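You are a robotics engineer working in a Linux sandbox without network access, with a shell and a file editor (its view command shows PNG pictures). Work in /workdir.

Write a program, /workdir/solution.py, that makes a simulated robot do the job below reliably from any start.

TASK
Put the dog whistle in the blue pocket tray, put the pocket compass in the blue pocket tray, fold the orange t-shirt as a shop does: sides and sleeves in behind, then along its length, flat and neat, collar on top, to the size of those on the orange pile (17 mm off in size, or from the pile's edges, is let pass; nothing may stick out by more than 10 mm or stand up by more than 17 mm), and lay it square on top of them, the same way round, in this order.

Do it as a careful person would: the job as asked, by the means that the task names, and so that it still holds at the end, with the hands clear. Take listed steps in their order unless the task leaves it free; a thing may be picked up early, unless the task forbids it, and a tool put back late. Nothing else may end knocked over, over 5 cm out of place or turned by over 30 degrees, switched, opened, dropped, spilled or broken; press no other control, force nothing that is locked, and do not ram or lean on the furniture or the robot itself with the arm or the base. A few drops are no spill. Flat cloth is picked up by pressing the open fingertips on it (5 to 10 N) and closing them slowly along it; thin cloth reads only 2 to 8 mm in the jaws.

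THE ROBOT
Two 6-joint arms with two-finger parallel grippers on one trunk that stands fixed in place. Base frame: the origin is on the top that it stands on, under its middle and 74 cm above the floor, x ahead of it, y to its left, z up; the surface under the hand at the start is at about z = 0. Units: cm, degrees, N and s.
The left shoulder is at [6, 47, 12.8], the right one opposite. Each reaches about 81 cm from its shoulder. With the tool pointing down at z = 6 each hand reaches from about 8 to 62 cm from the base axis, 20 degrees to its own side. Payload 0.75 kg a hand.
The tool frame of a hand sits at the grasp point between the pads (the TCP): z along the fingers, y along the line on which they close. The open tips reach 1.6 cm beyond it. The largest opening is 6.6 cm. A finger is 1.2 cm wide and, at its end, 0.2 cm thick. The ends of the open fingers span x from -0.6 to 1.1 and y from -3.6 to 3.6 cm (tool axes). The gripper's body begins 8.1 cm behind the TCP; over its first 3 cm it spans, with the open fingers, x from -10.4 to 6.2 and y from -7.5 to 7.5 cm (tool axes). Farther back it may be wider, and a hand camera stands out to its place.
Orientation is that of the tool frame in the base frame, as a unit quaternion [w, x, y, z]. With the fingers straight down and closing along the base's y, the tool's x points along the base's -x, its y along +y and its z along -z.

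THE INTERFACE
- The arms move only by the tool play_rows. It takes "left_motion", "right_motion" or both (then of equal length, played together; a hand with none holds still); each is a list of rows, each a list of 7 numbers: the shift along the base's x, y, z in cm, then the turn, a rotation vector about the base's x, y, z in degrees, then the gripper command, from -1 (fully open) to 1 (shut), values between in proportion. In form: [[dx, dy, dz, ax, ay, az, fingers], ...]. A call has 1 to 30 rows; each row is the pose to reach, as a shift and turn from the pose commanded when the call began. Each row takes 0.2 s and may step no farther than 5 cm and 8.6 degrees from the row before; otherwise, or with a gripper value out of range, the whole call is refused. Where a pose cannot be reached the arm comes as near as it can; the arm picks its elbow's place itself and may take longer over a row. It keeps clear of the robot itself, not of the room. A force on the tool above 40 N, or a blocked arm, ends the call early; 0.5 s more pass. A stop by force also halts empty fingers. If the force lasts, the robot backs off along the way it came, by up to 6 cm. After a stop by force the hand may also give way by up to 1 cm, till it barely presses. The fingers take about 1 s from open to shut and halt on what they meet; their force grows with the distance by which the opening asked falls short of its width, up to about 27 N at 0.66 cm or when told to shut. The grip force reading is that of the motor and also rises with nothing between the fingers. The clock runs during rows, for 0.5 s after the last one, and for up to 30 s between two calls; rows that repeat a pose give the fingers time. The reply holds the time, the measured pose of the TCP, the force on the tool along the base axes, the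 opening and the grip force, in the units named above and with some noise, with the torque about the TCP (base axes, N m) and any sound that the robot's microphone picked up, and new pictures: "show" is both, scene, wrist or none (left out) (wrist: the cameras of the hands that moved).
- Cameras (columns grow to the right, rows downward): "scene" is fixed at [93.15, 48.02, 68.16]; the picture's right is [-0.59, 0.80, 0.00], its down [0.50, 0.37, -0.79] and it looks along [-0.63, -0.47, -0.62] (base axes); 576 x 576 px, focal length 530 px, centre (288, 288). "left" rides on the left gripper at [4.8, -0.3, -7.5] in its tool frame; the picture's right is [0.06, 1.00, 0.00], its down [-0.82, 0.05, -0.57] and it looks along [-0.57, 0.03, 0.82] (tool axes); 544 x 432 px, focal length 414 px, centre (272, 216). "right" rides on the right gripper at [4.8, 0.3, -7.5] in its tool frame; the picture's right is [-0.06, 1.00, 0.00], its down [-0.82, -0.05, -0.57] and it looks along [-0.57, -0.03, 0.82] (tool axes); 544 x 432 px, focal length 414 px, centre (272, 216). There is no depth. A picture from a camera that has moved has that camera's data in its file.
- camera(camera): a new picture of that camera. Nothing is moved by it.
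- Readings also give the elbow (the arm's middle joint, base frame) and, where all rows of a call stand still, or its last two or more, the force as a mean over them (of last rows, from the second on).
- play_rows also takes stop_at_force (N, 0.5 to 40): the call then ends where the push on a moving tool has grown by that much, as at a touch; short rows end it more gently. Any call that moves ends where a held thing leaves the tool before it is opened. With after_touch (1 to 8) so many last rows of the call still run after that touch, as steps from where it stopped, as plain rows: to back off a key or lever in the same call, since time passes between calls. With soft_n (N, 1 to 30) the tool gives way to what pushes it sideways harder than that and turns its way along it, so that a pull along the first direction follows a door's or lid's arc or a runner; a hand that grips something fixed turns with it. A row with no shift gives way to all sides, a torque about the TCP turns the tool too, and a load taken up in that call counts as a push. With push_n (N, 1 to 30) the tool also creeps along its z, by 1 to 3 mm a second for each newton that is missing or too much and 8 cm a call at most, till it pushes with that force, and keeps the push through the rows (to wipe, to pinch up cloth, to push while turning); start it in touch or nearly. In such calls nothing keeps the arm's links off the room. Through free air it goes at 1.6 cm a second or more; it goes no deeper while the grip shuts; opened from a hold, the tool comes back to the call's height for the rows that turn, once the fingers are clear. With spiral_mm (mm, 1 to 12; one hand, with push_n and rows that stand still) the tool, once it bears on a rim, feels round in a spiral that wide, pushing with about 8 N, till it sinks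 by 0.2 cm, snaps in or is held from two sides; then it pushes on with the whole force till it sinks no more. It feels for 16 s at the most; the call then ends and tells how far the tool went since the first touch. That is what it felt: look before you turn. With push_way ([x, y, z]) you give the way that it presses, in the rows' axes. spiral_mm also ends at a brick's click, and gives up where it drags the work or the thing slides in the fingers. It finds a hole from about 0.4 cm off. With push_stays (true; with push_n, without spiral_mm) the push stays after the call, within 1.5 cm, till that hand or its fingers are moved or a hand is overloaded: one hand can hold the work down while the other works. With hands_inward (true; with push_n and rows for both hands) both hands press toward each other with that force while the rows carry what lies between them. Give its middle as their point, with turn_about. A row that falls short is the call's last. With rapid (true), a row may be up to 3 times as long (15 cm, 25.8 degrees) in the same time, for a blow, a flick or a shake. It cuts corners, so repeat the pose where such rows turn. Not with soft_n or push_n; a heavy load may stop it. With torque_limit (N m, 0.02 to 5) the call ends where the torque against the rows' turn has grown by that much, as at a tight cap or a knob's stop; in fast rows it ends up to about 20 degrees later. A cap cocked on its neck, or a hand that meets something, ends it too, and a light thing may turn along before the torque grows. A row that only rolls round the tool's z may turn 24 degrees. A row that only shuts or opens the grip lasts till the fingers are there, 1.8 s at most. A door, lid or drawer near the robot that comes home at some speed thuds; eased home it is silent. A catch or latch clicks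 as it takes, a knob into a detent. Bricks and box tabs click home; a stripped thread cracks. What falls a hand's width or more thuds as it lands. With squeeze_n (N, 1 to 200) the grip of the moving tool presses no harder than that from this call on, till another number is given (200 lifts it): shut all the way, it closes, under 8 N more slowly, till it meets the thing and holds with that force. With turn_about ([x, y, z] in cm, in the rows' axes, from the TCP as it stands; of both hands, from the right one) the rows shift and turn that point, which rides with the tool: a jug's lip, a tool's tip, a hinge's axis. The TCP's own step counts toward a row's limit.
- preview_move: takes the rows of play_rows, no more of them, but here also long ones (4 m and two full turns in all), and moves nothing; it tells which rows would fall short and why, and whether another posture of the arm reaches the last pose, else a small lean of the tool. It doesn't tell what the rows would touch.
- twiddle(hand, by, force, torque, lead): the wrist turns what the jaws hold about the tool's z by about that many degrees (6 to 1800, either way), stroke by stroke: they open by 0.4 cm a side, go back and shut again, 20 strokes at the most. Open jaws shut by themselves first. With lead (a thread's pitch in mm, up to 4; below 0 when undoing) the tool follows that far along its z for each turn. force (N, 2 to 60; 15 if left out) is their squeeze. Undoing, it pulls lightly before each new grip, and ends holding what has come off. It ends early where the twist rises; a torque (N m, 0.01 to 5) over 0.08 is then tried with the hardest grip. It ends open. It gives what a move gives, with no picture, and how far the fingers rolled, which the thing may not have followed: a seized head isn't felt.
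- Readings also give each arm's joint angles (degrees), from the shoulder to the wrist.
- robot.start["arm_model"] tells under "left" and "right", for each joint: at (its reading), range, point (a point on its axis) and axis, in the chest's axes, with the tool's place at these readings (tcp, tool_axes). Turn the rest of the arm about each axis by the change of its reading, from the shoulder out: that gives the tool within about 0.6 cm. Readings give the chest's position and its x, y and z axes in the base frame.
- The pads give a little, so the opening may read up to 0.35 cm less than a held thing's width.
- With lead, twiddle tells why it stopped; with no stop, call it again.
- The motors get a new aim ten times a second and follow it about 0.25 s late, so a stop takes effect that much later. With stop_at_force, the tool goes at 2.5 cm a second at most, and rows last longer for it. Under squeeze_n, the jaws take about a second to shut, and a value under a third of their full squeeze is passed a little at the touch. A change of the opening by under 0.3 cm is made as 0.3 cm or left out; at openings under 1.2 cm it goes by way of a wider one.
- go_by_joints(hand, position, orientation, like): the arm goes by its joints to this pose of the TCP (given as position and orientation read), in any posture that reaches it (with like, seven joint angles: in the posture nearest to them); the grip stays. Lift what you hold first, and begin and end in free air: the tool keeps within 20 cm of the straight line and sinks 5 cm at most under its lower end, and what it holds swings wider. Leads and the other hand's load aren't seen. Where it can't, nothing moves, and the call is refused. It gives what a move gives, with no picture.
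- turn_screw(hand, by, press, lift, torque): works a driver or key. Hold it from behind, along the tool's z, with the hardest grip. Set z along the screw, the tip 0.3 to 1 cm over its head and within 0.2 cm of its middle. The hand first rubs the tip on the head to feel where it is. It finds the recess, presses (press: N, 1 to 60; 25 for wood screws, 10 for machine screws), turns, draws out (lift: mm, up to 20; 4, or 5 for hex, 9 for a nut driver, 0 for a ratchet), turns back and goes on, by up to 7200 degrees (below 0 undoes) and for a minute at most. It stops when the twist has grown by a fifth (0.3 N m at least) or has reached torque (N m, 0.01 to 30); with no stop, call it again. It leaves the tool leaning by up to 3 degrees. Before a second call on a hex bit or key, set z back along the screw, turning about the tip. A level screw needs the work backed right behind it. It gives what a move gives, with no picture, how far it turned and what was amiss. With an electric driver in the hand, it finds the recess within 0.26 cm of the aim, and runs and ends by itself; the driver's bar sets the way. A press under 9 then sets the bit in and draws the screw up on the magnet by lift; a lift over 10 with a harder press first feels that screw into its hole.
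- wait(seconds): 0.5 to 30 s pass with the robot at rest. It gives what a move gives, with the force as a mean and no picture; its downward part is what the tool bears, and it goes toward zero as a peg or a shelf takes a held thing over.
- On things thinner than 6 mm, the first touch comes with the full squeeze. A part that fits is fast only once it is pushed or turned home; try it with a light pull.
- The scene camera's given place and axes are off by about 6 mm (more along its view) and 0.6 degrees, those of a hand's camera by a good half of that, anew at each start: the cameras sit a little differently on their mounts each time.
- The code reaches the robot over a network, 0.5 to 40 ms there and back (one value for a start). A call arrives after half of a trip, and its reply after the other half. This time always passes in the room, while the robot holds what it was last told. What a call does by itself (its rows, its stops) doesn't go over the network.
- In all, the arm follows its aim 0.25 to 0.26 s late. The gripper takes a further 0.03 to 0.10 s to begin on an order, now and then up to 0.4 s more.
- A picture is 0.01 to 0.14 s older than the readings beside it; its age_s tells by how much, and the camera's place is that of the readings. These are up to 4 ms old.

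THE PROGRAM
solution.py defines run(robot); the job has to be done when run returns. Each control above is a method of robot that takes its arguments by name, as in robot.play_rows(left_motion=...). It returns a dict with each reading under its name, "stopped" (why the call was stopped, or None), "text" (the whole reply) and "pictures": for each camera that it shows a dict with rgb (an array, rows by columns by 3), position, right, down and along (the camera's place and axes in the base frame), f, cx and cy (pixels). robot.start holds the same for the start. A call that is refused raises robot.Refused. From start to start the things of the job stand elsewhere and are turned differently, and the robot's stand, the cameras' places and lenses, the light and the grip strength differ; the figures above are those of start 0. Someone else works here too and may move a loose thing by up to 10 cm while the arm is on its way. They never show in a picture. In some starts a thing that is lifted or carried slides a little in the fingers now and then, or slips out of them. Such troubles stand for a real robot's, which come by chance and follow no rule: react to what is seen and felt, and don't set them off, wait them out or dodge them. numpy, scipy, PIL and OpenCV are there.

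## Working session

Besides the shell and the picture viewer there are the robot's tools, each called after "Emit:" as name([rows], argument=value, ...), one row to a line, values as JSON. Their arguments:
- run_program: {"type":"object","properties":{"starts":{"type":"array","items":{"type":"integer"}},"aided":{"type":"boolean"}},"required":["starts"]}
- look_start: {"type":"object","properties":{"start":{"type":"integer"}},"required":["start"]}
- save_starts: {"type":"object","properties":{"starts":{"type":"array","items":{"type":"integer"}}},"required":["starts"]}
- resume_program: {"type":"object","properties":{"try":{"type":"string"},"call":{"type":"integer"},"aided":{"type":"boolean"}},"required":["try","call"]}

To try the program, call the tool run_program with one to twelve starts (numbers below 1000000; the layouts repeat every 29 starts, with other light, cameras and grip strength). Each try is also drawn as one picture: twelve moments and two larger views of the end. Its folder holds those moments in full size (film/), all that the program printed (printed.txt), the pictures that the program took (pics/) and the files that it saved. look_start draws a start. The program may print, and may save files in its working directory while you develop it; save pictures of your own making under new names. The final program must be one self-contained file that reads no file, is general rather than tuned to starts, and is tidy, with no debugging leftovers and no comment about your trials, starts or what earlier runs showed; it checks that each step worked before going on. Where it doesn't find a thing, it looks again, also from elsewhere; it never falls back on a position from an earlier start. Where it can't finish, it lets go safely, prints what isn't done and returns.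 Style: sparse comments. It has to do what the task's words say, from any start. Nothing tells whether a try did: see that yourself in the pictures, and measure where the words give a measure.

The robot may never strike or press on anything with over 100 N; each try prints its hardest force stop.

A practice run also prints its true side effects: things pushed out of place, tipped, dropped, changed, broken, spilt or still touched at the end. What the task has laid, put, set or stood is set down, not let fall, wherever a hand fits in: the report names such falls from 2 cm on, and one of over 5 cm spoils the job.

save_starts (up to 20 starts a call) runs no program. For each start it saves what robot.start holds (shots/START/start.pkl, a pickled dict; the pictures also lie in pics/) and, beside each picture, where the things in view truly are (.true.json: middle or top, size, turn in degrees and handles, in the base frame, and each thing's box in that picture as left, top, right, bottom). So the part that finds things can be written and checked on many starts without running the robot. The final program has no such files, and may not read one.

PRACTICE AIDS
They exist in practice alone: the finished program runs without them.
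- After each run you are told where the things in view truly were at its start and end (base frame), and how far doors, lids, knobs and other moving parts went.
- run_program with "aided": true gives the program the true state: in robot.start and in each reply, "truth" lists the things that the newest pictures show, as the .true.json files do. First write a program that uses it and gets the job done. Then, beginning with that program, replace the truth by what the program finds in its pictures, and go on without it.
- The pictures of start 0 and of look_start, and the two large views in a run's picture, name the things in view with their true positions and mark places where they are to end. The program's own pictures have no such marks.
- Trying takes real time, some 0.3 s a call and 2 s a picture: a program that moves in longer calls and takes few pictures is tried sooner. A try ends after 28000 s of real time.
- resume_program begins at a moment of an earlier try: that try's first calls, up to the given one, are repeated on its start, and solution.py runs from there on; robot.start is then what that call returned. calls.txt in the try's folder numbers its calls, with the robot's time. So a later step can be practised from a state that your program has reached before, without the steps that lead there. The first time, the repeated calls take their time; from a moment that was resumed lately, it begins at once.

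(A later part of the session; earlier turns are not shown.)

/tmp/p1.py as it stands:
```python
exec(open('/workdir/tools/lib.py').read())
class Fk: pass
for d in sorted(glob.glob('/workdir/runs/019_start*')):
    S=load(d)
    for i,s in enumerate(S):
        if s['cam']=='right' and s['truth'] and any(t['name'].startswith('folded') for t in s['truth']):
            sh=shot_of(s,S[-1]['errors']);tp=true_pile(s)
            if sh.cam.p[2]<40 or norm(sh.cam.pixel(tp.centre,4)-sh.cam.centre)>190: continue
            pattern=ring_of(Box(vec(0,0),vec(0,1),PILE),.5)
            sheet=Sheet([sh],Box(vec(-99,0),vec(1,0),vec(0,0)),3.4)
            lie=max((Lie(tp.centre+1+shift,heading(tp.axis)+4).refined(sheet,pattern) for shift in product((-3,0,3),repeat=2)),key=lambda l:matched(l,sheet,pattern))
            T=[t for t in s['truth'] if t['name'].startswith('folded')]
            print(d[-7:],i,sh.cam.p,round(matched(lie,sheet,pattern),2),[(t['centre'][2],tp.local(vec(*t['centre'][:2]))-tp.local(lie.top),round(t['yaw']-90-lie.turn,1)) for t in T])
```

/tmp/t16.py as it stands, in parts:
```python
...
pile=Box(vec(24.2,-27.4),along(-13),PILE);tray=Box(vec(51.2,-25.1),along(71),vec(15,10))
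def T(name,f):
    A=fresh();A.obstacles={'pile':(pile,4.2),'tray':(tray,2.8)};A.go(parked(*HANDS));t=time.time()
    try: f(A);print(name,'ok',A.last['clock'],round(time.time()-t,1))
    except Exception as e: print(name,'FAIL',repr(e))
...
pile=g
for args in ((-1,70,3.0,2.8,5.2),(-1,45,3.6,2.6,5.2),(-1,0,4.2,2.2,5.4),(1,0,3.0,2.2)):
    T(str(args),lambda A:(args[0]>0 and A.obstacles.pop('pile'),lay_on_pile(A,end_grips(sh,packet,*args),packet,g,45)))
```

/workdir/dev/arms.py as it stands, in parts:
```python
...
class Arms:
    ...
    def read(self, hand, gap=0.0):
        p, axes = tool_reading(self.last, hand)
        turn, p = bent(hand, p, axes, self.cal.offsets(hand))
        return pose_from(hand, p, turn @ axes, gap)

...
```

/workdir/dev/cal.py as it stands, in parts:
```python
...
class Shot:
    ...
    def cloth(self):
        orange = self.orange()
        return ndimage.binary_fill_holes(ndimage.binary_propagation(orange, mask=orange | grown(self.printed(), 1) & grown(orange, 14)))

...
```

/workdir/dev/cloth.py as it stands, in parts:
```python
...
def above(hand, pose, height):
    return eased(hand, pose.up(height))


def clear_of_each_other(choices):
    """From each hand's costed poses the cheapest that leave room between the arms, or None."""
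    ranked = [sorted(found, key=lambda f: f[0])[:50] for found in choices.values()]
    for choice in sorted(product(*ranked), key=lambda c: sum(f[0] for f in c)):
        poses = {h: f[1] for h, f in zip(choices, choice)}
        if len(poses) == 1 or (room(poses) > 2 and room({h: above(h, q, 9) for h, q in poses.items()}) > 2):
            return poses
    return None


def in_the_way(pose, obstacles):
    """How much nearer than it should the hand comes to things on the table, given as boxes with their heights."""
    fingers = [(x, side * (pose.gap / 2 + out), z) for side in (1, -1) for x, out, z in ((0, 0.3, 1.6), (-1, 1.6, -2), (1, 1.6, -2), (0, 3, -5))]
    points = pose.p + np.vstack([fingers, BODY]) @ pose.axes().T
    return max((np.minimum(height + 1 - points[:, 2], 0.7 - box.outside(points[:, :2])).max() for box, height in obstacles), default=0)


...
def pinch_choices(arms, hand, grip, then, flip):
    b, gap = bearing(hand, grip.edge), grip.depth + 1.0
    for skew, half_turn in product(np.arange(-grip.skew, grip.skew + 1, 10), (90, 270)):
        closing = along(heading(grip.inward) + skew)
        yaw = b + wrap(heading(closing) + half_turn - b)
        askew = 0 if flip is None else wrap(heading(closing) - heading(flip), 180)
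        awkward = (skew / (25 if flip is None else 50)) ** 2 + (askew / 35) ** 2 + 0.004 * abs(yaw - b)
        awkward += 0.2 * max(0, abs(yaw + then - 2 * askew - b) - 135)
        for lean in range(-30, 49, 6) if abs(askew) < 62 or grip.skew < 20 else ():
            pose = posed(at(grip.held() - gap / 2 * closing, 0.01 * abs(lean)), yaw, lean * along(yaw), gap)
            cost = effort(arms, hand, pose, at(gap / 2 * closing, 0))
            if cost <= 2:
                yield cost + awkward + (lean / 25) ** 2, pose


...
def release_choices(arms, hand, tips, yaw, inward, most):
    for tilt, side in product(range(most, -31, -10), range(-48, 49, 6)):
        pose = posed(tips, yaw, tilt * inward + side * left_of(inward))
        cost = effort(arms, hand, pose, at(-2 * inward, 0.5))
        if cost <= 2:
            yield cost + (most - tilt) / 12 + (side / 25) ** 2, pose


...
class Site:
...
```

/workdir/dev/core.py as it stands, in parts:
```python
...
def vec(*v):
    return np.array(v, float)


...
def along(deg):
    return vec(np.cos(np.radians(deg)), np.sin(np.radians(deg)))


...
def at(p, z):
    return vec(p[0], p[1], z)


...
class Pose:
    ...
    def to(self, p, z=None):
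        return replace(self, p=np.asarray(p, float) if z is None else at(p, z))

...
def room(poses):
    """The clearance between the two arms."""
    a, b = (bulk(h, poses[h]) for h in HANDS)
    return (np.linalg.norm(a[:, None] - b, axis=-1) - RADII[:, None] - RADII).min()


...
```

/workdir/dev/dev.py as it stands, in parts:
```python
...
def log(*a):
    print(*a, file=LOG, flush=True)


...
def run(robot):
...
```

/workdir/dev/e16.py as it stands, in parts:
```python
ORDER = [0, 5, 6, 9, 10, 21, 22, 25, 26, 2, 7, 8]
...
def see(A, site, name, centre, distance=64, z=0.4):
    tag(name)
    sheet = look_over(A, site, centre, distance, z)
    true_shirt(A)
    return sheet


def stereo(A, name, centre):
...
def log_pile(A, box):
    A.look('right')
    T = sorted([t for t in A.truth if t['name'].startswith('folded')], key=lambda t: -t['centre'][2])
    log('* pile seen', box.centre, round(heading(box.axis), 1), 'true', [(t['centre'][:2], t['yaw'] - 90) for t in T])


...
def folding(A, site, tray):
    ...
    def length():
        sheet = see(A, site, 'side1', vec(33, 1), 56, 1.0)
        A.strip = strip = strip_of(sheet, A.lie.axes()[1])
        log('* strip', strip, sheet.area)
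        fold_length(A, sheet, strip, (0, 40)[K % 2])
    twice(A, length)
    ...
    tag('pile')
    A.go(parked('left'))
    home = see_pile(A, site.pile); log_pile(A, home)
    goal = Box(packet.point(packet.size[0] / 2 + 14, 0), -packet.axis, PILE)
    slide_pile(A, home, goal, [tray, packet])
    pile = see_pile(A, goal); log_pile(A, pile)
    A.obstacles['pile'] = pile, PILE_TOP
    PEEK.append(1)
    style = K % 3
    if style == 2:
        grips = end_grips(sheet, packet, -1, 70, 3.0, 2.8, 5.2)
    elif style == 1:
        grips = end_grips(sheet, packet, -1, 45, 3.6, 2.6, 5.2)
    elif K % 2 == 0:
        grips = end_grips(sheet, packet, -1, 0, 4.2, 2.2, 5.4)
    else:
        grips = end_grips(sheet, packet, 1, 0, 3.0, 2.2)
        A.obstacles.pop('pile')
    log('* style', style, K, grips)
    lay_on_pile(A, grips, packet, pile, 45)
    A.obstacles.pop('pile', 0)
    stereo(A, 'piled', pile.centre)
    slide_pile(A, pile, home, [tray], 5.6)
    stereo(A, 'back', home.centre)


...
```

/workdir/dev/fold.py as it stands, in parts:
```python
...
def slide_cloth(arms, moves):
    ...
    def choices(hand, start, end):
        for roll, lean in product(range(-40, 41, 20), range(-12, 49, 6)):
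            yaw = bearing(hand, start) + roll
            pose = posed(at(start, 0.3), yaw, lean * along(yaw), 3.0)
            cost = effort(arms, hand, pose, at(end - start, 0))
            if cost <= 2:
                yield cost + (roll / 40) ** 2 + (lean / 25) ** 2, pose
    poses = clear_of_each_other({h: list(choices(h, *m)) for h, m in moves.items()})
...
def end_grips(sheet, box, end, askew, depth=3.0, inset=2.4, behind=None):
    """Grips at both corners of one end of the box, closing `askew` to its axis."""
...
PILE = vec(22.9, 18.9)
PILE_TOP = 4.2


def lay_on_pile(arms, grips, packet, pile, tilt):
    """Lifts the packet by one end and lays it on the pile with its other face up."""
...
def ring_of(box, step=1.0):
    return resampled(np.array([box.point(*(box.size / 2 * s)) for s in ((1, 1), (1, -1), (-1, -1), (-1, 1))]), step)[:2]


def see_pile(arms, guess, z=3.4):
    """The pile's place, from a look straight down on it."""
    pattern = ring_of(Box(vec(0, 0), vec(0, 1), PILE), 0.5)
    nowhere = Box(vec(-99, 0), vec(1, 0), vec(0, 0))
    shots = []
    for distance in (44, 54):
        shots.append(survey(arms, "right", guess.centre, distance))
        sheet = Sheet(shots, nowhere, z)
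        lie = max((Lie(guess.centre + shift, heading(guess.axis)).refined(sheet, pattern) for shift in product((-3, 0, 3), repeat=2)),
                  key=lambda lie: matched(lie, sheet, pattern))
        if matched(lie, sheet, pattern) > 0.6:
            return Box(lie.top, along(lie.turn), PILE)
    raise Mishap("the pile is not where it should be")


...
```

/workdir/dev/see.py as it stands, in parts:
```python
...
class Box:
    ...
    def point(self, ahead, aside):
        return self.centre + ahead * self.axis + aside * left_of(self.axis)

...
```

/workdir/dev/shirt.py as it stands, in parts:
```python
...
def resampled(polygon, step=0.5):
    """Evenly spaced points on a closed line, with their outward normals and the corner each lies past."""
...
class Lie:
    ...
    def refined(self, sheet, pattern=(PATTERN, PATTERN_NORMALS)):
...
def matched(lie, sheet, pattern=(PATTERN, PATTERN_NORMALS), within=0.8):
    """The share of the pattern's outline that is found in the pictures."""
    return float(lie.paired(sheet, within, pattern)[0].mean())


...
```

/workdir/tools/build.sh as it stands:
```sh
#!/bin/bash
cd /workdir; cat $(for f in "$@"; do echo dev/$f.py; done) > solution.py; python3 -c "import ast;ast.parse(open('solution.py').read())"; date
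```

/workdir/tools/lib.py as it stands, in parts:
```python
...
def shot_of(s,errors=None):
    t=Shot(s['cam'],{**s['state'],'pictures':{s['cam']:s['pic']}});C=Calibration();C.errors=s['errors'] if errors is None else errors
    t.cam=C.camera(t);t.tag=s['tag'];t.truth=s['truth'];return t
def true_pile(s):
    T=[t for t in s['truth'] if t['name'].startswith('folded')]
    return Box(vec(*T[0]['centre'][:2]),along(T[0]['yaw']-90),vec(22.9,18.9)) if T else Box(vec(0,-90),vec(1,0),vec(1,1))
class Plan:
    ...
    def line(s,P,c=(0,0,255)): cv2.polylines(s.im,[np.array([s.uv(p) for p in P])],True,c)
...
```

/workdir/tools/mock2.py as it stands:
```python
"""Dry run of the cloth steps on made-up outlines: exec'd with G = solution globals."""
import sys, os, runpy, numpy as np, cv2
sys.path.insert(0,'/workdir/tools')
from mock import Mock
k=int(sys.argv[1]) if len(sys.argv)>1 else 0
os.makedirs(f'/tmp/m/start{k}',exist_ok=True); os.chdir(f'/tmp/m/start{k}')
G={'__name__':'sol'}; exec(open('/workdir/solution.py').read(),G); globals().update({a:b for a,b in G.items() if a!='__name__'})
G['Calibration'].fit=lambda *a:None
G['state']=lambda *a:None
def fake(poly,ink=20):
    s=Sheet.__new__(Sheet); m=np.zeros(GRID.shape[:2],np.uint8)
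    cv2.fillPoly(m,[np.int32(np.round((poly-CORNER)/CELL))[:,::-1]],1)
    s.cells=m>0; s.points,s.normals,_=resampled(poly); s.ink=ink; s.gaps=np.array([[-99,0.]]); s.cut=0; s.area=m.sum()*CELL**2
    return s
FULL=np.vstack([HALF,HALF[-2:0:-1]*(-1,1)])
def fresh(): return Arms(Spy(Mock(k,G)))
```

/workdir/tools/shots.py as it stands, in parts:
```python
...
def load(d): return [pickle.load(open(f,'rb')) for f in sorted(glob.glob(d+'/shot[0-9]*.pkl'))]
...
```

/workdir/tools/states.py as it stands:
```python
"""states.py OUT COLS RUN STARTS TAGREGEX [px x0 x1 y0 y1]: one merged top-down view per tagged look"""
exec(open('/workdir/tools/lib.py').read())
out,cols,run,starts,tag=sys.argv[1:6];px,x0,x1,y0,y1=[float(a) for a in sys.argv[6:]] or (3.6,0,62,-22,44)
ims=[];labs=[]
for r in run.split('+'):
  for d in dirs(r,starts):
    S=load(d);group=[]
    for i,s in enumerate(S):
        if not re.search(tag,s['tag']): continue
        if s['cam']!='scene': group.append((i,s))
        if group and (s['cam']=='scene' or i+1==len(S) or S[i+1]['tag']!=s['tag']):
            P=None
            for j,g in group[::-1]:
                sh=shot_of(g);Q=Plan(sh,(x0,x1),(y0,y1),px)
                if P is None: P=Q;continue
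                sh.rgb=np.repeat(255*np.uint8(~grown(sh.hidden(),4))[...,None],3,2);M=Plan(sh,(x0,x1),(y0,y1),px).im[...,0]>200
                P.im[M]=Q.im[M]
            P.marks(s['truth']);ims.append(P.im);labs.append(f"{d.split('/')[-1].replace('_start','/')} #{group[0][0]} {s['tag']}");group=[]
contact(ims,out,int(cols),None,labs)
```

```bash
cd /workdir && export OMP_NUM_THREADS=1 && python3 - <<'E'
s=open('dev/cloth.py').read()
old=s[s.index("def clear_of_each_other"):s.index("def in_the_way")]
new='''def clear_of_each_other(choices):
    """From each hand's (cost, pose, shift) the cheapest poses that leave room between the arms, or None."""
    ranked = [sorted(found, key=lambda f: f[0])[:50] for found in choices.values()]
    for choice in sorted(product(*ranked), key=lambda c: sum(f[0] for f in c)):
        poses = {h: f[1] for h, f in zip(choices, choice)}
        if len(poses) == 1 or (room(poses) > 2 and room({h: q.to(q.p + shift) for h, (_, q, shift) in zip(choices, choice)}) > 1.5
                               and room({h: above(h, q, 9) for h, q in poses.items()}) > 2):
            return poses
    return None


'''
s=s.replace(old,new)
s=s.replace("yield cost + awkward + (lean / 25) ** 2, pose","yield cost + awkward + (lean / 25) ** 2, pose, at(gap / 2 * closing, 0)")
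s=s.replace("yield cost + (most - tilt) / 12 + (side / 25) ** 2, pose","yield cost + (most - tilt) / 12 + (side / 25) ** 2, pose, at(-2 * inward, 0.5)")
open('dev/cloth.py','w').write(s)
f=open('dev/fold.py').read()
f=f.replace("yield cost + (roll / 40) ** 2 + (lean / 25) ** 2, pose","yield cost + (roll / 40) ** 2 + (lean / 25) ** 2, pose, at(end - start, 0)")
open('dev/fold.py','w').write(f)
E
tools/build.sh core cal arms see things shirt cloth fold dev e16; sed -i 's/(-1,70,3.0,2.8,5.2),/(-1,70,3.0,2.8,5.2),(-1,58,3.2,2.6,5.2),(-1,30,3.8,2.4,5.2),/' /tmp/t16.py; python3 /tmp/t16.py 2>&1 | cut -c1-260 | tail -14
cat > /tmp/p2.py <<'E'
exec(open('/workdir/tools/lib.py').read())
ims=[];labs=[]
for k,i in ((10,22),(2,22),(25,27),(22,25)):
    S=load(f'/workdir/runs/019_start{k}');s=S[i];sh=shot_of(s);tp=true_pile(s)
    P=Plan(sh,(tp.centre[0]-16,tp.centre[0]+16),(tp.centre[1]-16,tp.centre[1]+16),10,3.6)
    for t,c in zip([t for t in s['truth'] if t['name'].startswith('folded')],((0,0,255),(0,255,0))):
        b=Box(vec(*t['centre'][:2]),along(t['yaw']-90),PILE);P.line([b.point(*(b.size/2*q)) for q in ((1,1),(1,-1),(-1,-1),(-1,1))],c)
    ims.append(P.im);labs.append(str(k))
contact(ims,'view/a.png',4,None,labs)
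E
python3 /tmp/p2.py
```

```text
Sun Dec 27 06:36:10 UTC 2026
(-1, 70, 3.0, 2.8, 5.2) ok 14.7 1.2
* turn {'left': (-42, array([ 13., -12.]), -96, array([ 30., -33.])), 'right': (42, array([18., 16.]), 96, array([30., 33.]))}
(-1, 58, 3.2, 2.6, 5.2) ok 14.7 1.1
* turn {'left': (-70, array([  6., -17.]), -40, array([ 38., -27.])), 'right': (70, array([ 8., 23.]), 40, array([36., 32.]))}
(-1, 30, 3.8, 2.4, 5.2) ok 14.5 1.1
* turn {'left': (125, array([ 10., -15.]), -70, array([ 37., -26.])), 'right': (55, array([ 7., 10.]), 70, array([30., 36.]))}
   strain left 4 [19.5  9.2 16.1] [  38.   -4.  114.   30.   51. -168.]
   strain left 11 [19.3  9.3 16.1] [  36.   -7.  119.   36.   44. -175.]
   strain left 11 [19.   9.3 16.1] [ 33.  -9. 125.  46.  37. 175.]
(-1, 45, 3.6, 2.6, 5.2) ok 16.8 1.2
* turn {'left': (-90, array([ -0., -18.]), 0, array([ 45., -30.])), 'right': (80, array([ 4., 24.]), 20, array([40., 31.]))}
(-1, 0, 4.2, 2.2, 5.4) ok 14.5 1.1
* turn {'left': (-90, array([ -0., -18.]), 0, array([-45., -18.])), 'right': (100, array([-4., 24.]), -20, array([-41.,  26.]))}
(1, 0, 3.0, 2.2) ok 17.4 1.8
```

View /workdir/view/a.png

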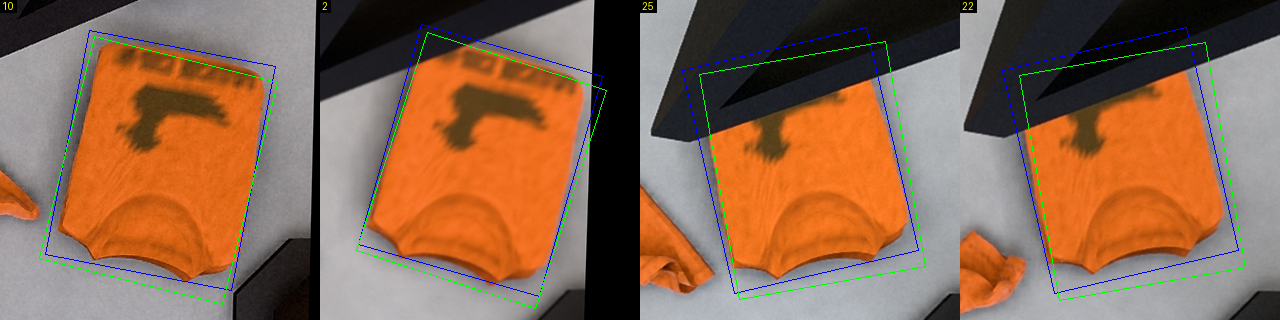

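```bash
cd /workdir && export OMP_NUM_THREADS=1 && python3 - <<'E'
s=open('dev/cloth.py').read()
s=s.replace("awkward += 0.2 * max(0, abs(yaw + then - 2 * askew - b) - 135)","awkward += 0.2 * max(0, abs(yaw - b) - 135, abs(yaw + then - 2 * askew - b) - 135)")
open('dev/cloth.py','w').write(s)
f=open('dev/fold.py').read()
f=f.replace("""PILE_TOP = 4.2
""","""PILE_TOP = 4.2
FOLDED_HALF = np.array([(0, -10), (3, -10.3), (5.3, -11.3), (8.9, -9.2), (8.6, 9.3), (7.3, 10.6)])
FOLDED = resampled(np.vstack([FOLDED_HALF, FOLDED_HALF[:0:-1] * (-1, 1)]))[:2]
""")
f=f.replace("""    pattern = ring_of(Box(vec(0, 0), vec(0, 1), PILE), 0.5)
""","").replace(".refined(sheet, pattern) for shift",".refined(sheet, FOLDED) for shift").replace("matched(lie, sheet, pattern)","matched(lie, sheet, FOLDED)")
open('dev/fold.py','w').write(f)
E
sed -i 's/pattern=ring_of.*/pattern=FOLDED/; s/if s\[.cam.\]==.right. and/if s["tag"] not in ("piled","back") and s["cam"]=="right" and/' /tmp/p1.py; python3 /tmp/p1.py | cut -c1-110
```

```text
start10 22 [ 19.1 -16.5  49.6] 1.0 [(3.1, array([-0.2,  0.5]), np.float64(0.6)), (1.0, array([-1.2,  0.5]), np
start10 25 [ 18.8 -16.4  50. ] 1.0 [(3.1, array([-0.2,  0.5]), np.float64(0.5)), (1.0, array([-1.2,  0.5]), np
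_start2 22 [ 19.4 -15.7  49.5] 0.89 [(3.1, array([ 0.1, -0. ]), np.float64(-0.7)), (1.0, array([-0.8, -0.4]), 
start21 11 [ 51.4 -28.7  42.1] 0.41 [(3.1, array([-0.3,  0.2]), np.float64(0.2)), (1.0, array([-1.4, -0.3]), n
start21 13 [ 51.3 -28.6  42.5] 0.58 [(3.1, array([-0.2,  0.1]), np.float64(0.0)), (1.0, array([-1.4, -0.5]), n
start21 14 [ 51.2 -28.6  42.6] 0.58 [(3.1, array([-0.3,  0.1]), np.float64(0.0)), (1.0, array([-1.4, -0.5]), n
start21 22 [ 19.7 -15.6  50.3] 0.76 [(3.1, array([0.5, 0.1]), np.float64(0.4)), (1.0, array([-0.7, -0.5]), np.
start21 25 [ 18.1 -15.9  50.6] 0.71 [(3.1, array([0.5, 0.1]), np.float64(0.5)), (1.0, array([-0.6, -0.4]), np.
start22 25 [ 18.6 -15.2  49.8] 0.65 [(3.1, array([-0.7, -0.1]), np.float64(0.9)), (1.0, array([-2., -1.]), np.
start25 19 [ 36.7 -17.2  52.2] 0.62 [(3.1, array([-0.6,  0.2]), np.float64(0.2)), (1.0, array([-1.8, -0.8]), n
start25 27 [ 18.7 -16.   50.4] 0.65 [(3.1, array([-0.1,  0.2]), np.float64(0.7)), (1.0, array([-1.3, -0.7]), n
```

```bash
cd /workdir && export OMP_NUM_THREADS=1 && python3 - <<'E'
s=open('dev/e16.py').read()
old=s[s.index("    style = K % 3"):s.index("    log('* style'")]
new='''    style = K % 4
    grips = end_grips(sheet, packet, *[(-1, 58, 3.2, 2.6, 5.2), (-1, 30, 3.8, 2.4, 5.2), (-1, 0, 4.2, 2.2, 5.4), (1, 0, 3.0, 2.2)][style])
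    if style == 3:
        A.obstacles.pop('pile')
'''
s=s.replace(old,new).replace("(0, 40)[K % 2]","(0, 40, 0)[K // 4]")
open('dev/e16.py','w').write(s)
E
tools/build.sh core cal arms see things shirt cloth fold dev e16; python3 /tmp/t16.py 2>&1 | grep -v '^\*' | cut -c1-160 | tail -24
cat > /tmp/t18.py <<'E'
exec(open('/tmp/t16.py').read().split("for y in (6,9,12)")[0])
site=Site(pile,62,-15)
def f(A):
    b=see_pile(A,pile);log_pile(A,b);stereo(A,'x',pile.centre);s=see(A,site,'y',vec(40,19));print(len(s.shots),s.area)
T('see',f)
E
python3 /tmp/t18.py | cut -c1-200
```

```text
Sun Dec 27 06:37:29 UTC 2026
right6 ok 12.9 2.2
   strain right 3 [47.2 -0.1  4.7] [59. 56. 35. -1. 77.  1.]
slide ok 7.9 0.4
right9 ok 12.7 1.8
   strain right 3 [47.1  2.8  4.7] [59. 56. 35. -2. 70.  1.]
slide ok 8.3 0.3
right12 FAIL Mishap('the side is out of reach')
   strain right 3 [47.   5.7  4.7] [59. 58. 34. -2. 64.  1.]
slide ok 8.9 0.3
left1 ok 12.9 1.6
   strain right 3 [14.1 17.9  4.6] [ 59.  57.  35. -14.  68.  35.]
left3 ok 14.5 1.6
len0 ok 12.4 1.3
len40 ok 12.8 1.2
Box(centre=array([19.5,  1. ]), axis=array([ 1., -0.]), size=array([22.9, 18.9]))
slide ok 9.2 0.6
slideback ok 9.4 0.4
(-1, 70, 3.0, 2.8, 5.2) ok 14.7 1.2
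(-1, 58, 3.2, 2.6, 5.2) ok 14.7 1.1
(-1, 30, 3.8, 2.4, 5.2) ok 14.5 1.1
(-1, 45, 3.6, 2.6, 5.2) ok 14.5 1.1
(-1, 0, 4.2, 2.2, 5.4) ok 14.5 1.1
(1, 0, 3.0, 2.2) ok 17.4 1.8
   shot 0 right  t=4.3
   shot 1 right  t=4.3
* pile seen [ 22.6 -29.5] -17.1 true [([24.2, -27.4], -13.0), ([23.3, -27.3], -15.0)]
== x
   shot 2 right x t=6.6
   shot 3 right x t=8.2
   shot 4 scene x t=8.2
   shirt {'own_corners': [[48.2, 31.9, 0.1], [44.6, 35.2, 2.2], [52.4, 27.4, 0.3], [46.9, 41.3, 0.1]], 'neck': [34.1, 25.8, 0.4], 'lies_open': 0.24, 'top_z': 6.3}
== y
   shot 5 left y t=11.0
   shot 6 right y t=13.8
   shot 7 scene y t=13.8
   shirt {'own_corners': [[48.2, 31.9, 0.1], [44.6, 35.2, 2.2], [52.4, 27.4, 0.3], [46.9, 41.3, 0.1]], 'neck': [34.1, 25.8, 0.4], 'lies_open': 0.24, 'top_z': 6.3}
2 370.5625
see ok 13.8 3.2
```

Emit:
run_program(starts=[0,5,6,9,10,21,22,25,26,2,7,8], aided=true)

```text
start 0: the program ran to its end; ended at 395 s after 229 calls; force stops 0; side effects: none; picture: runs/020_start0/film.png
truly, at the start (base frame, cm): dog whistle middle [50.6, -10.0, 0.9], turned -24.0 degrees; blue pocket tray top [51.2, -25.1, 0.4], turned 71.0 degrees; pocket compass middle [43.4, 0.5, 0.9], turned -152.0 degrees; orange t-shirt middle [43.9, 33.8, 2.2], its own corners (two of the hem, then the upper outer ends) [[48.2, 31.9, 0.1], [44.6, 35.2, 2.2], [52.4, 27.4, 0.3], [46.9, 41.3, 0.1]], the middle of its top edge [34.1, 25.8, 0.4], 24% lying open; folded orange t-shirt middle [24.2, -27.4, 3.1], turned 77.0 degrees; folded orange t-shirt middle [23.3, -27.3, 1.0], turned 75.0 degrees; pocket tray middle [51.2, -25.1, 1.4], turned 71.0 degrees
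truly, at the end (base frame, cm): dog whistle middle [49.4, -27.4, 1.3], turned -9.0 degrees; blue pocket tray top [50.0, -24.8, 0.4], turned 70.0 degrees; pocket compass middle [51.4, -20.9, 1.3], turned -174.0 degrees; orange t-shirt middle [29.3, -22.4, 5.4], its own corners (two of the hem, then the upper outer ends) [[20.9, -29.4, 4.7], [18.5, -23.0, 4.6], [34.7, -23.5, 7.8], [34.2, -14.5, 3.7]], the middle of its top edge [25.3, -11.0, 4.2], 31% lying open; folded orange t-shirt middle [24.7, -24.4, 3.1], turned 79.0 degrees; folded orange t-shirt middle [23.7, -24.2, 1.0], turned 75.0 degrees; pocket tray middle [50.0, -24.8, 1.4], turned 70.0 degrees

start 5: the program ran to its end; ended at 334 s after 191 calls; force stops 0; side effects: none; picture: runs/020_start5/film.png
truly, at the start (base frame, cm): dog whistle middle [41.4, -6.8, 0.9], turned 159.0 degrees; blue pocket tray top [51.0, -23.0, 0.4], turned 57.0 degrees; pocket compass middle [47.0, 5.7, 0.9], turned 15.0 degrees; orange t-shirt middle [43.4, 36.5, 2.2], its own corners (two of the hem, then the upper outer ends) [[46.8, 33.4, 0.1], [44.5, 37.7, 2.2], [49.3, 27.6, 0.3], [48.7, 42.6, 0.1]], the middle of its top edge [31.5, 32.3, 0.4], 24% lying open; folded orange t-shirt middle [24.8, -27.7, 3.1], turned 75.0 degrees; pocket tray middle [51.0, -23.0, 1.4], turned 57.0 degrees; folded orange t-shirt middle [23.9, -27.7, 1.0], turned 72.0 degrees
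truly, at the end (base frame, cm): dog whistle middle [48.5, -25.5, 1.3], turned 176.0 degrees; blue pocket tray top [50.8, -23.2, 0.4], turned 56.0 degrees; pocket compass middle [52.5, -20.6, 1.3], turned 4.0 degrees; orange t-shirt middle [27.0, -27.7, 5.5], its own corners (two of the hem, then the upper outer ends) [[16.6, -28.3, 4.9], [19.2, -20.7, 4.7], [25.4, -31.2, 5.0], [26.6, -24.1, 5.0]], the middle of its top edge [17.7, -24.1, 4.5], 28% lying open; folded orange t-shirt middle [24.8, -26.9, 3.1], turned 74.0 degrees; folded orange t-shirt middle [23.9, -27.1, 1.0], turned 72.0 degrees; pocket tray middle [50.8, -23.2, 1.4], turned 56.0 degrees

start 6: the program ran to its end; ended at 149 s after 94 calls; force stops 0; side effects: none; picture: runs/020_start6/film.png
truly, at the start (base frame, cm): dog whistle middle [43.5, 3.5, 0.9], turned 128.0 degrees; blue pocket tray top [46.1, -23.2, 0.4], turned 100.0 degrees; pocket compass middle [51.3, 3.5, 0.9], turned 173.0 degrees; orange t-shirt middle [44.0, 38.2, 2.2], its own corners (two of the hem, then the upper outer ends) [[47.1, 34.8, 0.1], [45.2, 39.2, 2.2], [49.2, 28.8, 0.3], [49.8, 43.8, 0.1]], the middle of its top edge [31.8, 34.8, 0.4], 24% lying open; pocket tray middle [46.1, -23.2, 1.4], turned 100.0 degrees; folded orange t-shirt middle [23.9, -28.1, 3.1], turned 70.0 degrees; folded orange t-shirt middle [23.0, -28.4, 1.0], turned 68.0 degrees
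truly, at the end (base frame, cm): dog whistle middle [46.3, -26.9, 1.3], turned -37.0 degrees; blue pocket tray top [46.2, -23.2, 0.4], turned 100.0 degrees; pocket compass middle [58.3, 6.5, 0.9], turned -179.0 degrees; orange t-shirt middle [44.0, 38.2, 2.2], its own corners (two of the hem, then the upper outer ends) [[47.1, 34.8, 0.1], [45.2, 39.2, 2.2], [49.2, 28.8, 0.3], [49.8, 43.8, 0.1]], the middle of its top edge [31.8, 34.8, 0.4], 24% lying open; pocket tray middle [46.2, -23.2, 1.4], turned 100.0 degrees; folded orange t-shirt middle [23.9, -28.1, 3.1], turned 70.0 degrees; folded orange t-shirt middle [23.0, -28.4, 1.0], turned 68.0 degrees
EXC <run_path>.Unfinished: the compass is not in the tray

start 9: the program ran to its end; ended at 359 s after 214 calls; force stops 0; side effects: none; picture: runs/020_start9/film.png
truly, at the start (base frame, cm): dog whistle middle [44.2, -8.6, 0.9], turned 98.0 degrees; blue pocket tray top [49.6, -25.1, 0.4], turned 113.0 degrees; pocket compass middle [24.8, 3.0, 0.9], turned 167.0 degrees; orange t-shirt middle [33.4, 36.7, 2.2], its own corners (two of the hem, then the upper outer ends) [[36.5, 33.2, 0.1], [34.6, 37.7, 2.2], [38.5, 27.3, 0.3], [39.2, 42.3, 0.1]], the middle of its top edge [21.2, 33.4, 0.4], 24% lying open; folded orange t-shirt middle [23.0, -27.2, 3.1], turned 72.0 degrees; folded orange t-shirt middle [22.1, -27.4, 1.0], turned 70.0 degrees; pocket tray middle [49.6, -25.1, 1.4], turned 113.0 degrees
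truly, at the end (base frame, cm): dog whistle middle [51.2, -28.8, 1.3], turned -17.0 degrees; blue pocket tray top [49.6, -25.1, 0.4], turned 113.0 degrees; pocket compass middle [48.4, -22.3, 1.3], turned 157.0 degrees; orange t-shirt middle [23.6, -26.2, 5.5], its own corners (two of the hem, then the upper outer ends) [[14.6, -33.5, 2.8], [19.7, -20.0, 4.6], [18.1, -24.8, 4.5], [19.3, -21.2, 6.2]], the middle of its top edge [10.9, -23.1, 2.9], 30% lying open; folded orange t-shirt middle [23.3, -24.9, 3.1], turned 74.0 degrees; folded orange t-shirt middle [22.5, -25.8, 1.0], turned 71.0 degrees; pocket tray middle [49.6, -25.1, 1.4], turned 113.0 degrees

start 10: the program ran to its end; ended at 367 s after 213 calls; force stops 0; side effects: youth pile was pushed out of place; picture: runs/020_start10/film.png
truly, at the start (base frame, cm): dog whistle middle [48.5, -10.3, 0.9], turned 80.0 degrees; blue pocket tray top [49.0, -30.8, 0.4], turned 106.0 degrees; pocket compass middle [25.9, -6.6, 0.9], turned 35.0 degrees; orange t-shirt middle [33.2, 35.2, 2.2], its own corners (two of the hem, then the upper outer ends) [[37.1, 32.7, 0.1], [34.0, 36.6, 2.2], [40.6, 27.5, 0.3], [37.3, 42.2, 0.1]], the middle of its top edge [22.3, 28.8, 0.4], 23% lying open; folded orange t-shirt middle [24.0, -28.4, 3.1], turned 79.0 degrees; folded orange t-shirt middle [23.0, -28.2, 1.0], turned 76.0 degrees; pocket tray middle [49.0, -30.8, 1.4], turned 106.0 degrees
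truly, at the end (base frame, cm): dog whistle middle [49.9, -34.6, 1.3], turned -18.0 degrees; blue pocket tray top [49.0, -30.8, 0.4], turned 106.0 degrees; pocket compass middle [48.0, -27.3, 1.3], turned -96.0 degrees; orange t-shirt middle [29.1, -21.7, 4.8], its own corners (two of the hem, then the upper outer ends) [[18.7, -33.6, 1.8], [15.9, -22.1, 4.6], [28.9, -27.3, 6.5], [44.5, -15.1, 1.8]], the middle of its top edge [24.2, -19.1, 9.1], 33% lying open; folded orange t-shirt middle [24.5, -21.8, 3.1], turned 86.0 degrees; folded orange t-shirt middle [23.5, -21.9, 1.0], turned 83.0 degrees; pocket tray middle [49.0, -30.8, 1.4], turned 106.0 degrees

start 21: the program ran to its end; ended at 373 s after 230 calls; force stops 0; side effects: none; picture: runs/020_start21/film.png
truly, at the start (base frame, cm): dog whistle middle [31.5, -5.3, 0.9], turned -116.0 degrees; blue pocket tray top [51.6, -28.5, 0.4], turned 73.0 degrees; pocket compass middle [48.3, 11.0, 0.9], turned 47.0 degrees; orange t-shirt middle [38.0, 36.8, 2.2], its own corners (two of the hem, then the upper outer ends) [[42.1, 34.7, 0.1], [38.7, 38.3, 2.2], [46.1, 29.9, 0.3], [41.4, 44.2, 0.1]], the middle of its top edge [27.7, 29.4, 0.4], 24% lying open; folded orange t-shirt middle [31.1, -27.0, 3.1], turned 93.0 degrees; folded orange t-shirt middle [30.0, -27.6, 1.0], turned 91.0 degrees; pocket tray middle [51.6, -28.5, 1.4], turned 73.0 degrees
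truly, at the end (base frame, cm): dog whistle middle [50.7, -32.4, 1.3], turned -148.0 degrees; blue pocket tray top [51.2, -28.3, 0.4], turned 74.0 degrees; pocket compass middle [52.0, -25.7, 1.3], turned 25.0 degrees; orange t-shirt middle [33.6, -25.7, 5.8], its own corners (two of the hem, then the upper outer ends) [[26.9, -27.6, 5.5], [25.5, -22.8, 5.5], [32.4, -27.9, 5.4], [31.0, -23.7, 5.0]], the middle of its top edge [23.5, -25.4, 4.6], 25% lying open; folded orange t-shirt middle [31.0, -25.2, 3.1], turned 94.0 degrees; folded orange t-shirt middle [29.9, -25.9, 1.0], turned 91.0 degrees; pocket tray middle [51.2, -28.3, 1.4], turned 74.0 degrees

start 22: the program ran to its end; ended at 346 s after 205 calls; force stops 0; side effects: none; picture: runs/020_start22/film.png
truly, at the start (base frame, cm): dog whistle middle [50.6, 2.1, 0.9], turned 96.0 degrees; blue pocket tray top [51.2, -29.9, 0.4], turned 88.0 degrees; pocket compass middle [43.5, -2.5, 0.9], turned 146.0 degrees; orange t-shirt middle [39.4, 28.1, 2.2], its own corners (two of the hem, then the upper outer ends) [[43.1, 25.4, 0.1], [40.3, 29.4, 2.2], [46.5, 20.1, 0.3], [43.8, 34.9, 0.1]], the middle of its top edge [28.2, 22.1, 0.4], 24% lying open; folded orange t-shirt middle [30.1, -26.9, 3.1], turned 103.0 degrees; folded orange t-shirt middle [29.0, -28.1, 1.0], turned 100.0 degrees; pocket tray middle [51.2, -29.9, 1.4], turned 88.0 degrees
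truly, at the end (base frame, cm): dog whistle middle [50.5, -32.9, 1.3], turned 13.0 degrees; blue pocket tray top [50.3, -29.6, 0.4], turned 88.0 degrees; pocket compass middle [50.7, -26.2, 1.3], turned 107.0 degrees; orange t-shirt middle [33.1, -23.9, 5.6], its own corners (two of the hem, then the upper outer ends) [[30.6, -18.3, 4.3], [22.1, -22.2, 4.7], [34.6, -26.0, 5.0], [26.7, -31.3, 4.4]], the middle of its top edge [22.4, -24.1, 6.2], 27% lying open; folded orange t-shirt middle [29.3, -25.6, 3.1], turned 100.0 degrees; folded orange t-shirt middle [28.3, -26.8, 1.0], turned 97.0 degrees; pocket tray middle [50.3, -29.6, 1.4], turned 88.0 degrees

start 25: the program ran to its end; ended at 350 s after 206 calls; force stops 0; side effects: none; picture: runs/020_start25/film.png
truly, at the start (base frame, cm): dog whistle middle [46.9, -4.9, 0.9], turned 84.0 degrees; blue pocket tray top [52.1, -32.1, 0.4], turned 89.0 degrees; pocket compass middle [34.8, 9.4, 0.9], turned 146.0 degrees; orange t-shirt middle [34.7, 35.2, 2.2], its own corners (two of the hem, then the upper outer ends) [[38.3, 32.3, 0.1], [35.7, 36.4, 2.2], [41.1, 26.7, 0.3], [39.6, 41.6, 0.1]], the middle of its top edge [23.1, 30.1, 0.4], 24% lying open; folded orange t-shirt middle [29.8, -26.2, 3.1], turned 103.0 degrees; folded orange t-shirt middle [28.8, -27.4, 1.0], turned 100.0 degrees; pocket tray middle [52.1, -32.1, 1.4], turned 89.0 degrees
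truly, at the end (base frame, cm): dog whistle middle [52.3, -35.5, 1.3], turned 24.0 degrees; blue pocket tray top [52.1, -32.1, 0.4], turned 89.0 degrees; pocket compass middle [52.2, -29.0, 1.3], turned 137.0 degrees; orange t-shirt middle [29.9, -24.6, 5.4], its own corners (two of the hem, then the upper outer ends) [[25.5, -30.7, 5.1], [23.0, -18.2, 4.3], [27.1, -27.2, 4.7], [22.5, -24.6, 4.3]], the middle of its top edge [17.2, -25.1, 1.8], 32% lying open; folded orange t-shirt middle [29.8, -25.1, 3.1], turned 102.0 degrees; folded orange t-shirt middle [28.8, -26.4, 1.0], turned 100.0 degrees; pocket tray middle [52.1, -32.1, 1.4], turned 89.0 degrees

start 26: the program ran to its end; ended at 246 s after 135 calls; force stops 0; side effects: none; picture: runs/020_start26/film.png
truly, at the start (base frame, cm): dog whistle middle [54.9, -11.5, 0.9], turned 106.0 degrees; blue pocket tray top [51.5, -28.7, 0.4], turned 99.0 degrees; pocket compass middle [41.0, 1.8, 0.9], turned 126.0 degrees; orange t-shirt middle [38.0, 42.4, 2.2], its own corners (two of the hem, then the upper outer ends) [[42.2, 40.6, 0.1], [38.5, 43.9, 2.2], [46.6, 36.1, 0.3], [40.8, 50.0, 0.1]], the middle of its top edge [28.3, 34.2, 0.4], 24% lying open; folded orange t-shirt middle [28.7, -23.6, 3.1], turned 87.0 degrees; folded orange t-shirt middle [27.7, -23.7, 1.0], turned 85.0 degrees; pocket tray middle [51.5, -28.7, 1.4], turned 99.0 degrees
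truly, at the end (base frame, cm): dog whistle middle [52.6, -32.7, 1.3], turned -33.0 degrees; blue pocket tray top [51.5, -28.7, 0.4], turned 99.0 degrees; pocket compass middle [51.2, -25.3, 1.3], turned 146.0 degrees; orange t-shirt middle [35.9, 9.3, 0.4], its own corners (two of the hem, then the upper outer ends) [[13.9, -6.7, 0.9], [13.3, 24.2, 0.8], [46.6, 32.7, 0.1], [48.0, -14.3, 0.8]], the middle of its top edge [56.0, 10.1, 0.4], 97% lying open; folded orange t-shirt middle [28.8, -23.8, 3.1], turned 88.0 degrees; folded orange t-shirt middle [27.7, -23.7, 1.0], turned 85.0 degrees; pocket tray middle [51.5, -28.7, 1.4], turned 99.0 degrees
EXC <run_path>.Mishap: the side is out of reach

start 2: the program ran to its end; ended at 95 s after 55 calls; force stops 0; side effects: wash compass was dropped, not set down; pocket compass was let fall 9 cm into its place; picture: runs/020_start2/film.png
truly, at the start (base frame, cm): dog whistle middle [39.6, -8.1, 0.9], turned 152.0 degrees; blue pocket tray top [52.4, -31.8, 0.4], turned 72.0 degrees; pocket compass middle [44.7, 7.1, 0.9], turned -60.0 degrees; orange t-shirt middle [38.9, 38.3, 2.2], its own corners (two of the hem, then the upper outer ends) [[43.1, 36.5, 0.1], [39.5, 39.8, 2.2], [47.4, 32.0, 0.3], [41.8, 45.9, 0.1]], the middle of its top edge [29.1, 30.2, 0.4], 24% lying open; folded orange t-shirt middle [29.3, -32.2, 3.1], turned 74.0 degrees; folded orange t-shirt middle [28.3, -32.3, 1.0], turned 72.0 degrees; pocket tray middle [52.4, -31.8, 1.4], turned 72.0 degrees
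truly, at the end (base frame, cm): dog whistle middle [52.3, -34.8, 1.3], turned -172.0 degrees; blue pocket tray top [52.4, -31.8, 0.4], turned 72.0 degrees; pocket compass middle [53.7, -2.4, 0.9], turned 146.0 degrees; orange t-shirt middle [38.9, 38.3, 2.2], its own corners (two of the hem, then the upper outer ends) [[43.1, 36.5, 0.1], [39.5, 39.8, 2.2], [47.4, 32.0, 0.3], [41.8, 45.9, 0.1]], the middle of its top edge [29.1, 30.2, 0.4], 24% lying open; pocket tray middle [52.4, -31.8, 1.4], turned 72.0 degrees; folded orange t-shirt middle [29.3, -32.2, 3.1], turned 74.0 degrees; folded orange t-shirt middle [28.3, -32.3, 1.0], turned 72.0 degrees
EXC <run_path>.Mishap: an arm was stopped

start 7: the program ran to its end; ended at 284 s after 145 calls; force stops 0; side effects: none; picture: runs/020_start7/film.png
truly, at the start (base frame, cm): dog whistle middle [46.4, 1.2, 0.9], turned -124.0 degrees; blue pocket tray top [53.6, -26.5, 0.4], turned 82.0 degrees; pocket compass middle [27.1, 3.9, 0.9], turned -15.0 degrees; orange t-shirt middle [38.7, 33.3, 2.2], its own corners (two of the hem, then the upper outer ends) [[43.3, 33.3, 0.1], [38.6, 34.9, 2.2], [49.0, 30.8, 0.3], [38.4, 41.4, 0.1]], the middle of its top edge [32.8, 22.1, 0.4], 24% lying open; folded orange t-shirt middle [31.5, -28.2, 3.1], turned 60.0 degrees; folded orange t-shirt middle [30.7, -28.5, 1.0], turned 57.0 degrees; pocket tray middle [53.6, -26.5, 1.4], turned 82.0 degrees
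truly, at the end (base frame, cm): dog whistle middle [51.9, -29.2, 1.3], turned -179.0 degrees; blue pocket tray top [52.3, -26.2, 0.4], turned 82.0 degrees; pocket compass middle [52.5, -23.2, 1.3], turned -40.0 degrees; orange t-shirt middle [30.1, 12.2, 0.6], its own corners (two of the hem, then the upper outer ends) [[17.9, 36.5, 1.7], [37.5, 16.9, 0.2], [18.7, -13.2, 0.2], [49.8, 24.4, 0.9]], the middle of its top edge [41.0, -0.2, 0.2], 67% lying open; folded orange t-shirt middle [31.5, -28.2, 3.1], turned 60.0 degrees; folded orange t-shirt middle [30.7, -28.5, 1.0], turned 57.0 degrees; pocket tray middle [52.3, -26.2, 1.4], turned 82.0 degrees
EXC <run_path>.Unfinished: not flat

start 8: the program ran to its end; ended at 378 s after 212 calls; force stops 0; side effects: none; picture: runs/020_start8/film.png
truly, at the start (base frame, cm): dog whistle middle [49.7, -9.9, 0.9], turned 101.0 degrees; blue pocket tray top [52.2, -31.5, 0.4], turned 90.0 degrees; pocket compass middle [34.0, 2.6, 0.9], turned -170.0 degrees; orange t-shirt middle [39.7, 38.6, 2.2], its own corners (two of the hem, then the upper outer ends) [[44.3, 38.5, 0.1], [39.7, 40.2, 2.2], [49.9, 35.8, 0.3], [39.6, 46.7, 0.1]], the middle of its top edge [33.6, 27.5, 0.4], 24% lying open; folded orange t-shirt middle [30.8, -31.4, 3.1], turned 74.0 degrees; folded orange t-shirt middle [29.9, -31.4, 1.0], turned 72.0 degrees; pocket tray middle [52.2, -31.5, 1.4], turned 90.0 degrees
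truly, at the end (base frame, cm): dog whistle middle [51.9, -35.0, 1.3], turned -175.0 degrees; blue pocket tray top [52.2, -31.5, 0.4], turned 90.0 degrees; pocket compass middle [52.9, -27.9, 1.3], turned 147.0 degrees; orange t-shirt middle [31.6, -30.0, 5.6], its own corners (two of the hem, then the upper outer ends) [[24.3, -34.7, 4.3], [25.9, -24.6, 4.3], [29.0, -33.6, 4.6], [25.9, -26.7, 4.9]], the middle of its top edge [19.3, -24.5, 3.5], 30% lying open; folded orange t-shirt middle [30.5, -29.8, 3.1], turned 74.0 degrees; folded orange t-shirt middle [30.2, -30.1, 1.0], turned 72.0 degrees; pocket tray middle [52.2, -31.5, 1.4], turned 90.0 degrees
```

```bash
cd /workdir && export OMP_NUM_THREADS=1 && python3 tools/states.py view/a.png 5 020 0,5,9,10,21,22,25,8 'spread|side|slid|packet' 4.6 7 61 -20 34 && for k in 0 5 9 10 21 22 25 8; do echo "-- $k"; grep -E "MISHAP|right edge|\* strip|\* packet|pile seen" runs/020_start$k/log.txt | sed 's/np.float64//g; s/array//g' | cut -c1-150; done
```

```text
-- 0
* right edge [(-9.420300014703166), (-8.589859982510108)]
* strip Box(centre=([33.9,  0.6]), axis=([-1., -0.]), size=([44.6, 18.1])) 733.5625
* packet Box(centre=([44.1,  0.8]), axis=([-1., -0.]), size=([22.8, 18.7])) 388.875
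* pile seen [ 24.2 -27.5] -12.1 true [([24.3, -27.6], -12.0), ([23.3, -27.3], -15.0)]
* pile seen [19.9 -0.5] -1.7 true [([19.9, -0.8], -2.0), ([19.0, -0.9], -5.0)]
-- 5
* right edge [(-8.89169283017542), (-8.25393876275468)]
* strip Box(centre=([34.2,  1.2]), axis=([-1. , -0.1]), size=([43.7, 17.6])) 719.625
* packet Box(centre=([44.3,  1.8]), axis=([-1. , -0.1]), size=([23.1, 18.8])) 396.25
* pile seen [ 25.2 -27.7] -15.4 true [([24.8, -27.7], -15.0), ([23.9, -27.7], -18.0)]
* pile seen [20.2 -2.3] 0.6 true [([19.6, -2.3], 1.0), ([18.7, -2.8], -2.0)]
-- 9
* right edge [(-8.73892250685109), (-8.807438171973898)]
* strip Box(centre=([33.8,  2. ]), axis=([-1.,  0.]), size=([44.7, 18.1])) 739.75
* packet Box(centre=([44.2,  1.5]), axis=([-1., -0.]), size=([22.5, 18.5])) 384.375
* pile seen [ 23.5 -27.7] -17.8 true [([23.1, -27.3], -18.0), ([22.1, -27.4], -20.0)]
* pile seen [20.1  0.3] -2.3 true [([19.4, 1.0], -2.0), ([18.8, 0.1], -5.0)]
-- 10
* right edge [(-8.918370207343756), (-8.71503383412572)]
* strip Box(centre=([34.6,  0.6]), axis=([-1.,  0.]), size=([44.8, 18.8])) 763.8125
* packet Box(centre=([45.6, -0.1]), axis=([-1. , -0.1]), size=([22.6, 19.9])) 407.3125
* pile seen [ 24.1 -29.1] -11.6 true [([24.0, -28.4], -11.0), ([23.0, -28.2], -14.0)]
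* pile seen [21.3 -2.7] 4.5 true [([20.8, -2.1], 5.0), ([19.7, -3.0], 2.0)]
-- 21
* right edge [(-9.104321458218864), (-8.774224229434292)]
* strip Box(centre=([34.1, -0.1]), axis=([-1. , -0.1]), size=([44. , 18.3])) 728.5
* packet Box(centre=([44.3,  1. ]), axis=([-1. , -0.1]), size=([22.8, 18.7])) 395.1875
* pile seen [ 31.2 -27. ] 2.9 true [([31.1, -27.0], 3.0), ([30.0, -27.6], 1.0)]
* pile seen [20.2 -1.6] 10.0 true [([20.1, -1.6], 10.0), ([19.2, -2.9], 8.0)]
-- 22
* right edge [(-9.264885253664888), (-8.70684846593426)]
* strip Box(centre=([33.8,  1. ]), axis=([-1. , -0.1]), size=([44.1, 17.5])) 713.3125
* packet Box(centre=([44.5,  1.2]), axis=([-1. , -0.1]), size=([23.4, 18.7])) 392.6875
* pile seen [ 31.2 -26.8] 13.0 true [([30.1, -26.9], 13.0), ([29.0, -28.1], 10.0)]
* pile seen [19.5 -2.3] 10.0 true [([18.6, -2.4], 10.0), ([17.5, -3.7], 7.0)]
-- 25
* right edge [(-9.412258869319983), (-8.565127285915645)]
* strip Box(centre=([34. ,  0.9]), axis=([-1. , -0.1]), size=([44.2, 17.6])) 692.6875
* packet Box(centre=([44.4,  1.4]), axis=([-1. , -0.2]), size=([22.9, 18.5])) 383.6875
* pile seen [ 30.4 -26.4] 12.8 true [([29.8, -26.2], 13.0), ([28.8, -27.4], 10.0)]
* pile seen [20.1 -3.2] 10.7 true [([19.7, -3.2], 11.0), ([18.6, -4.5], 8.0)]
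-- 8
* right edge [(-9.314154623937656), (-8.587175033114082)]
* strip Box(centre=([33.8,  1. ]), axis=([-1. , -0.1]), size=([44.7, 17.8])) 716.1875
* packet Box(centre=([44. ,  1.6]), axis=([-1. , -0.1]), size=([22.1, 18.6])) 377.5
* pile seen [ 31.3 -31.7] -15.2 true [([30.8, -31.4], -16.0), ([29.9, -31.4], -18.0)]
* pile seen [20.6 -1.9] 0.4 true [([20.2, -1.6], 0.0), ([19.7, -2.1], -3.0)]
```

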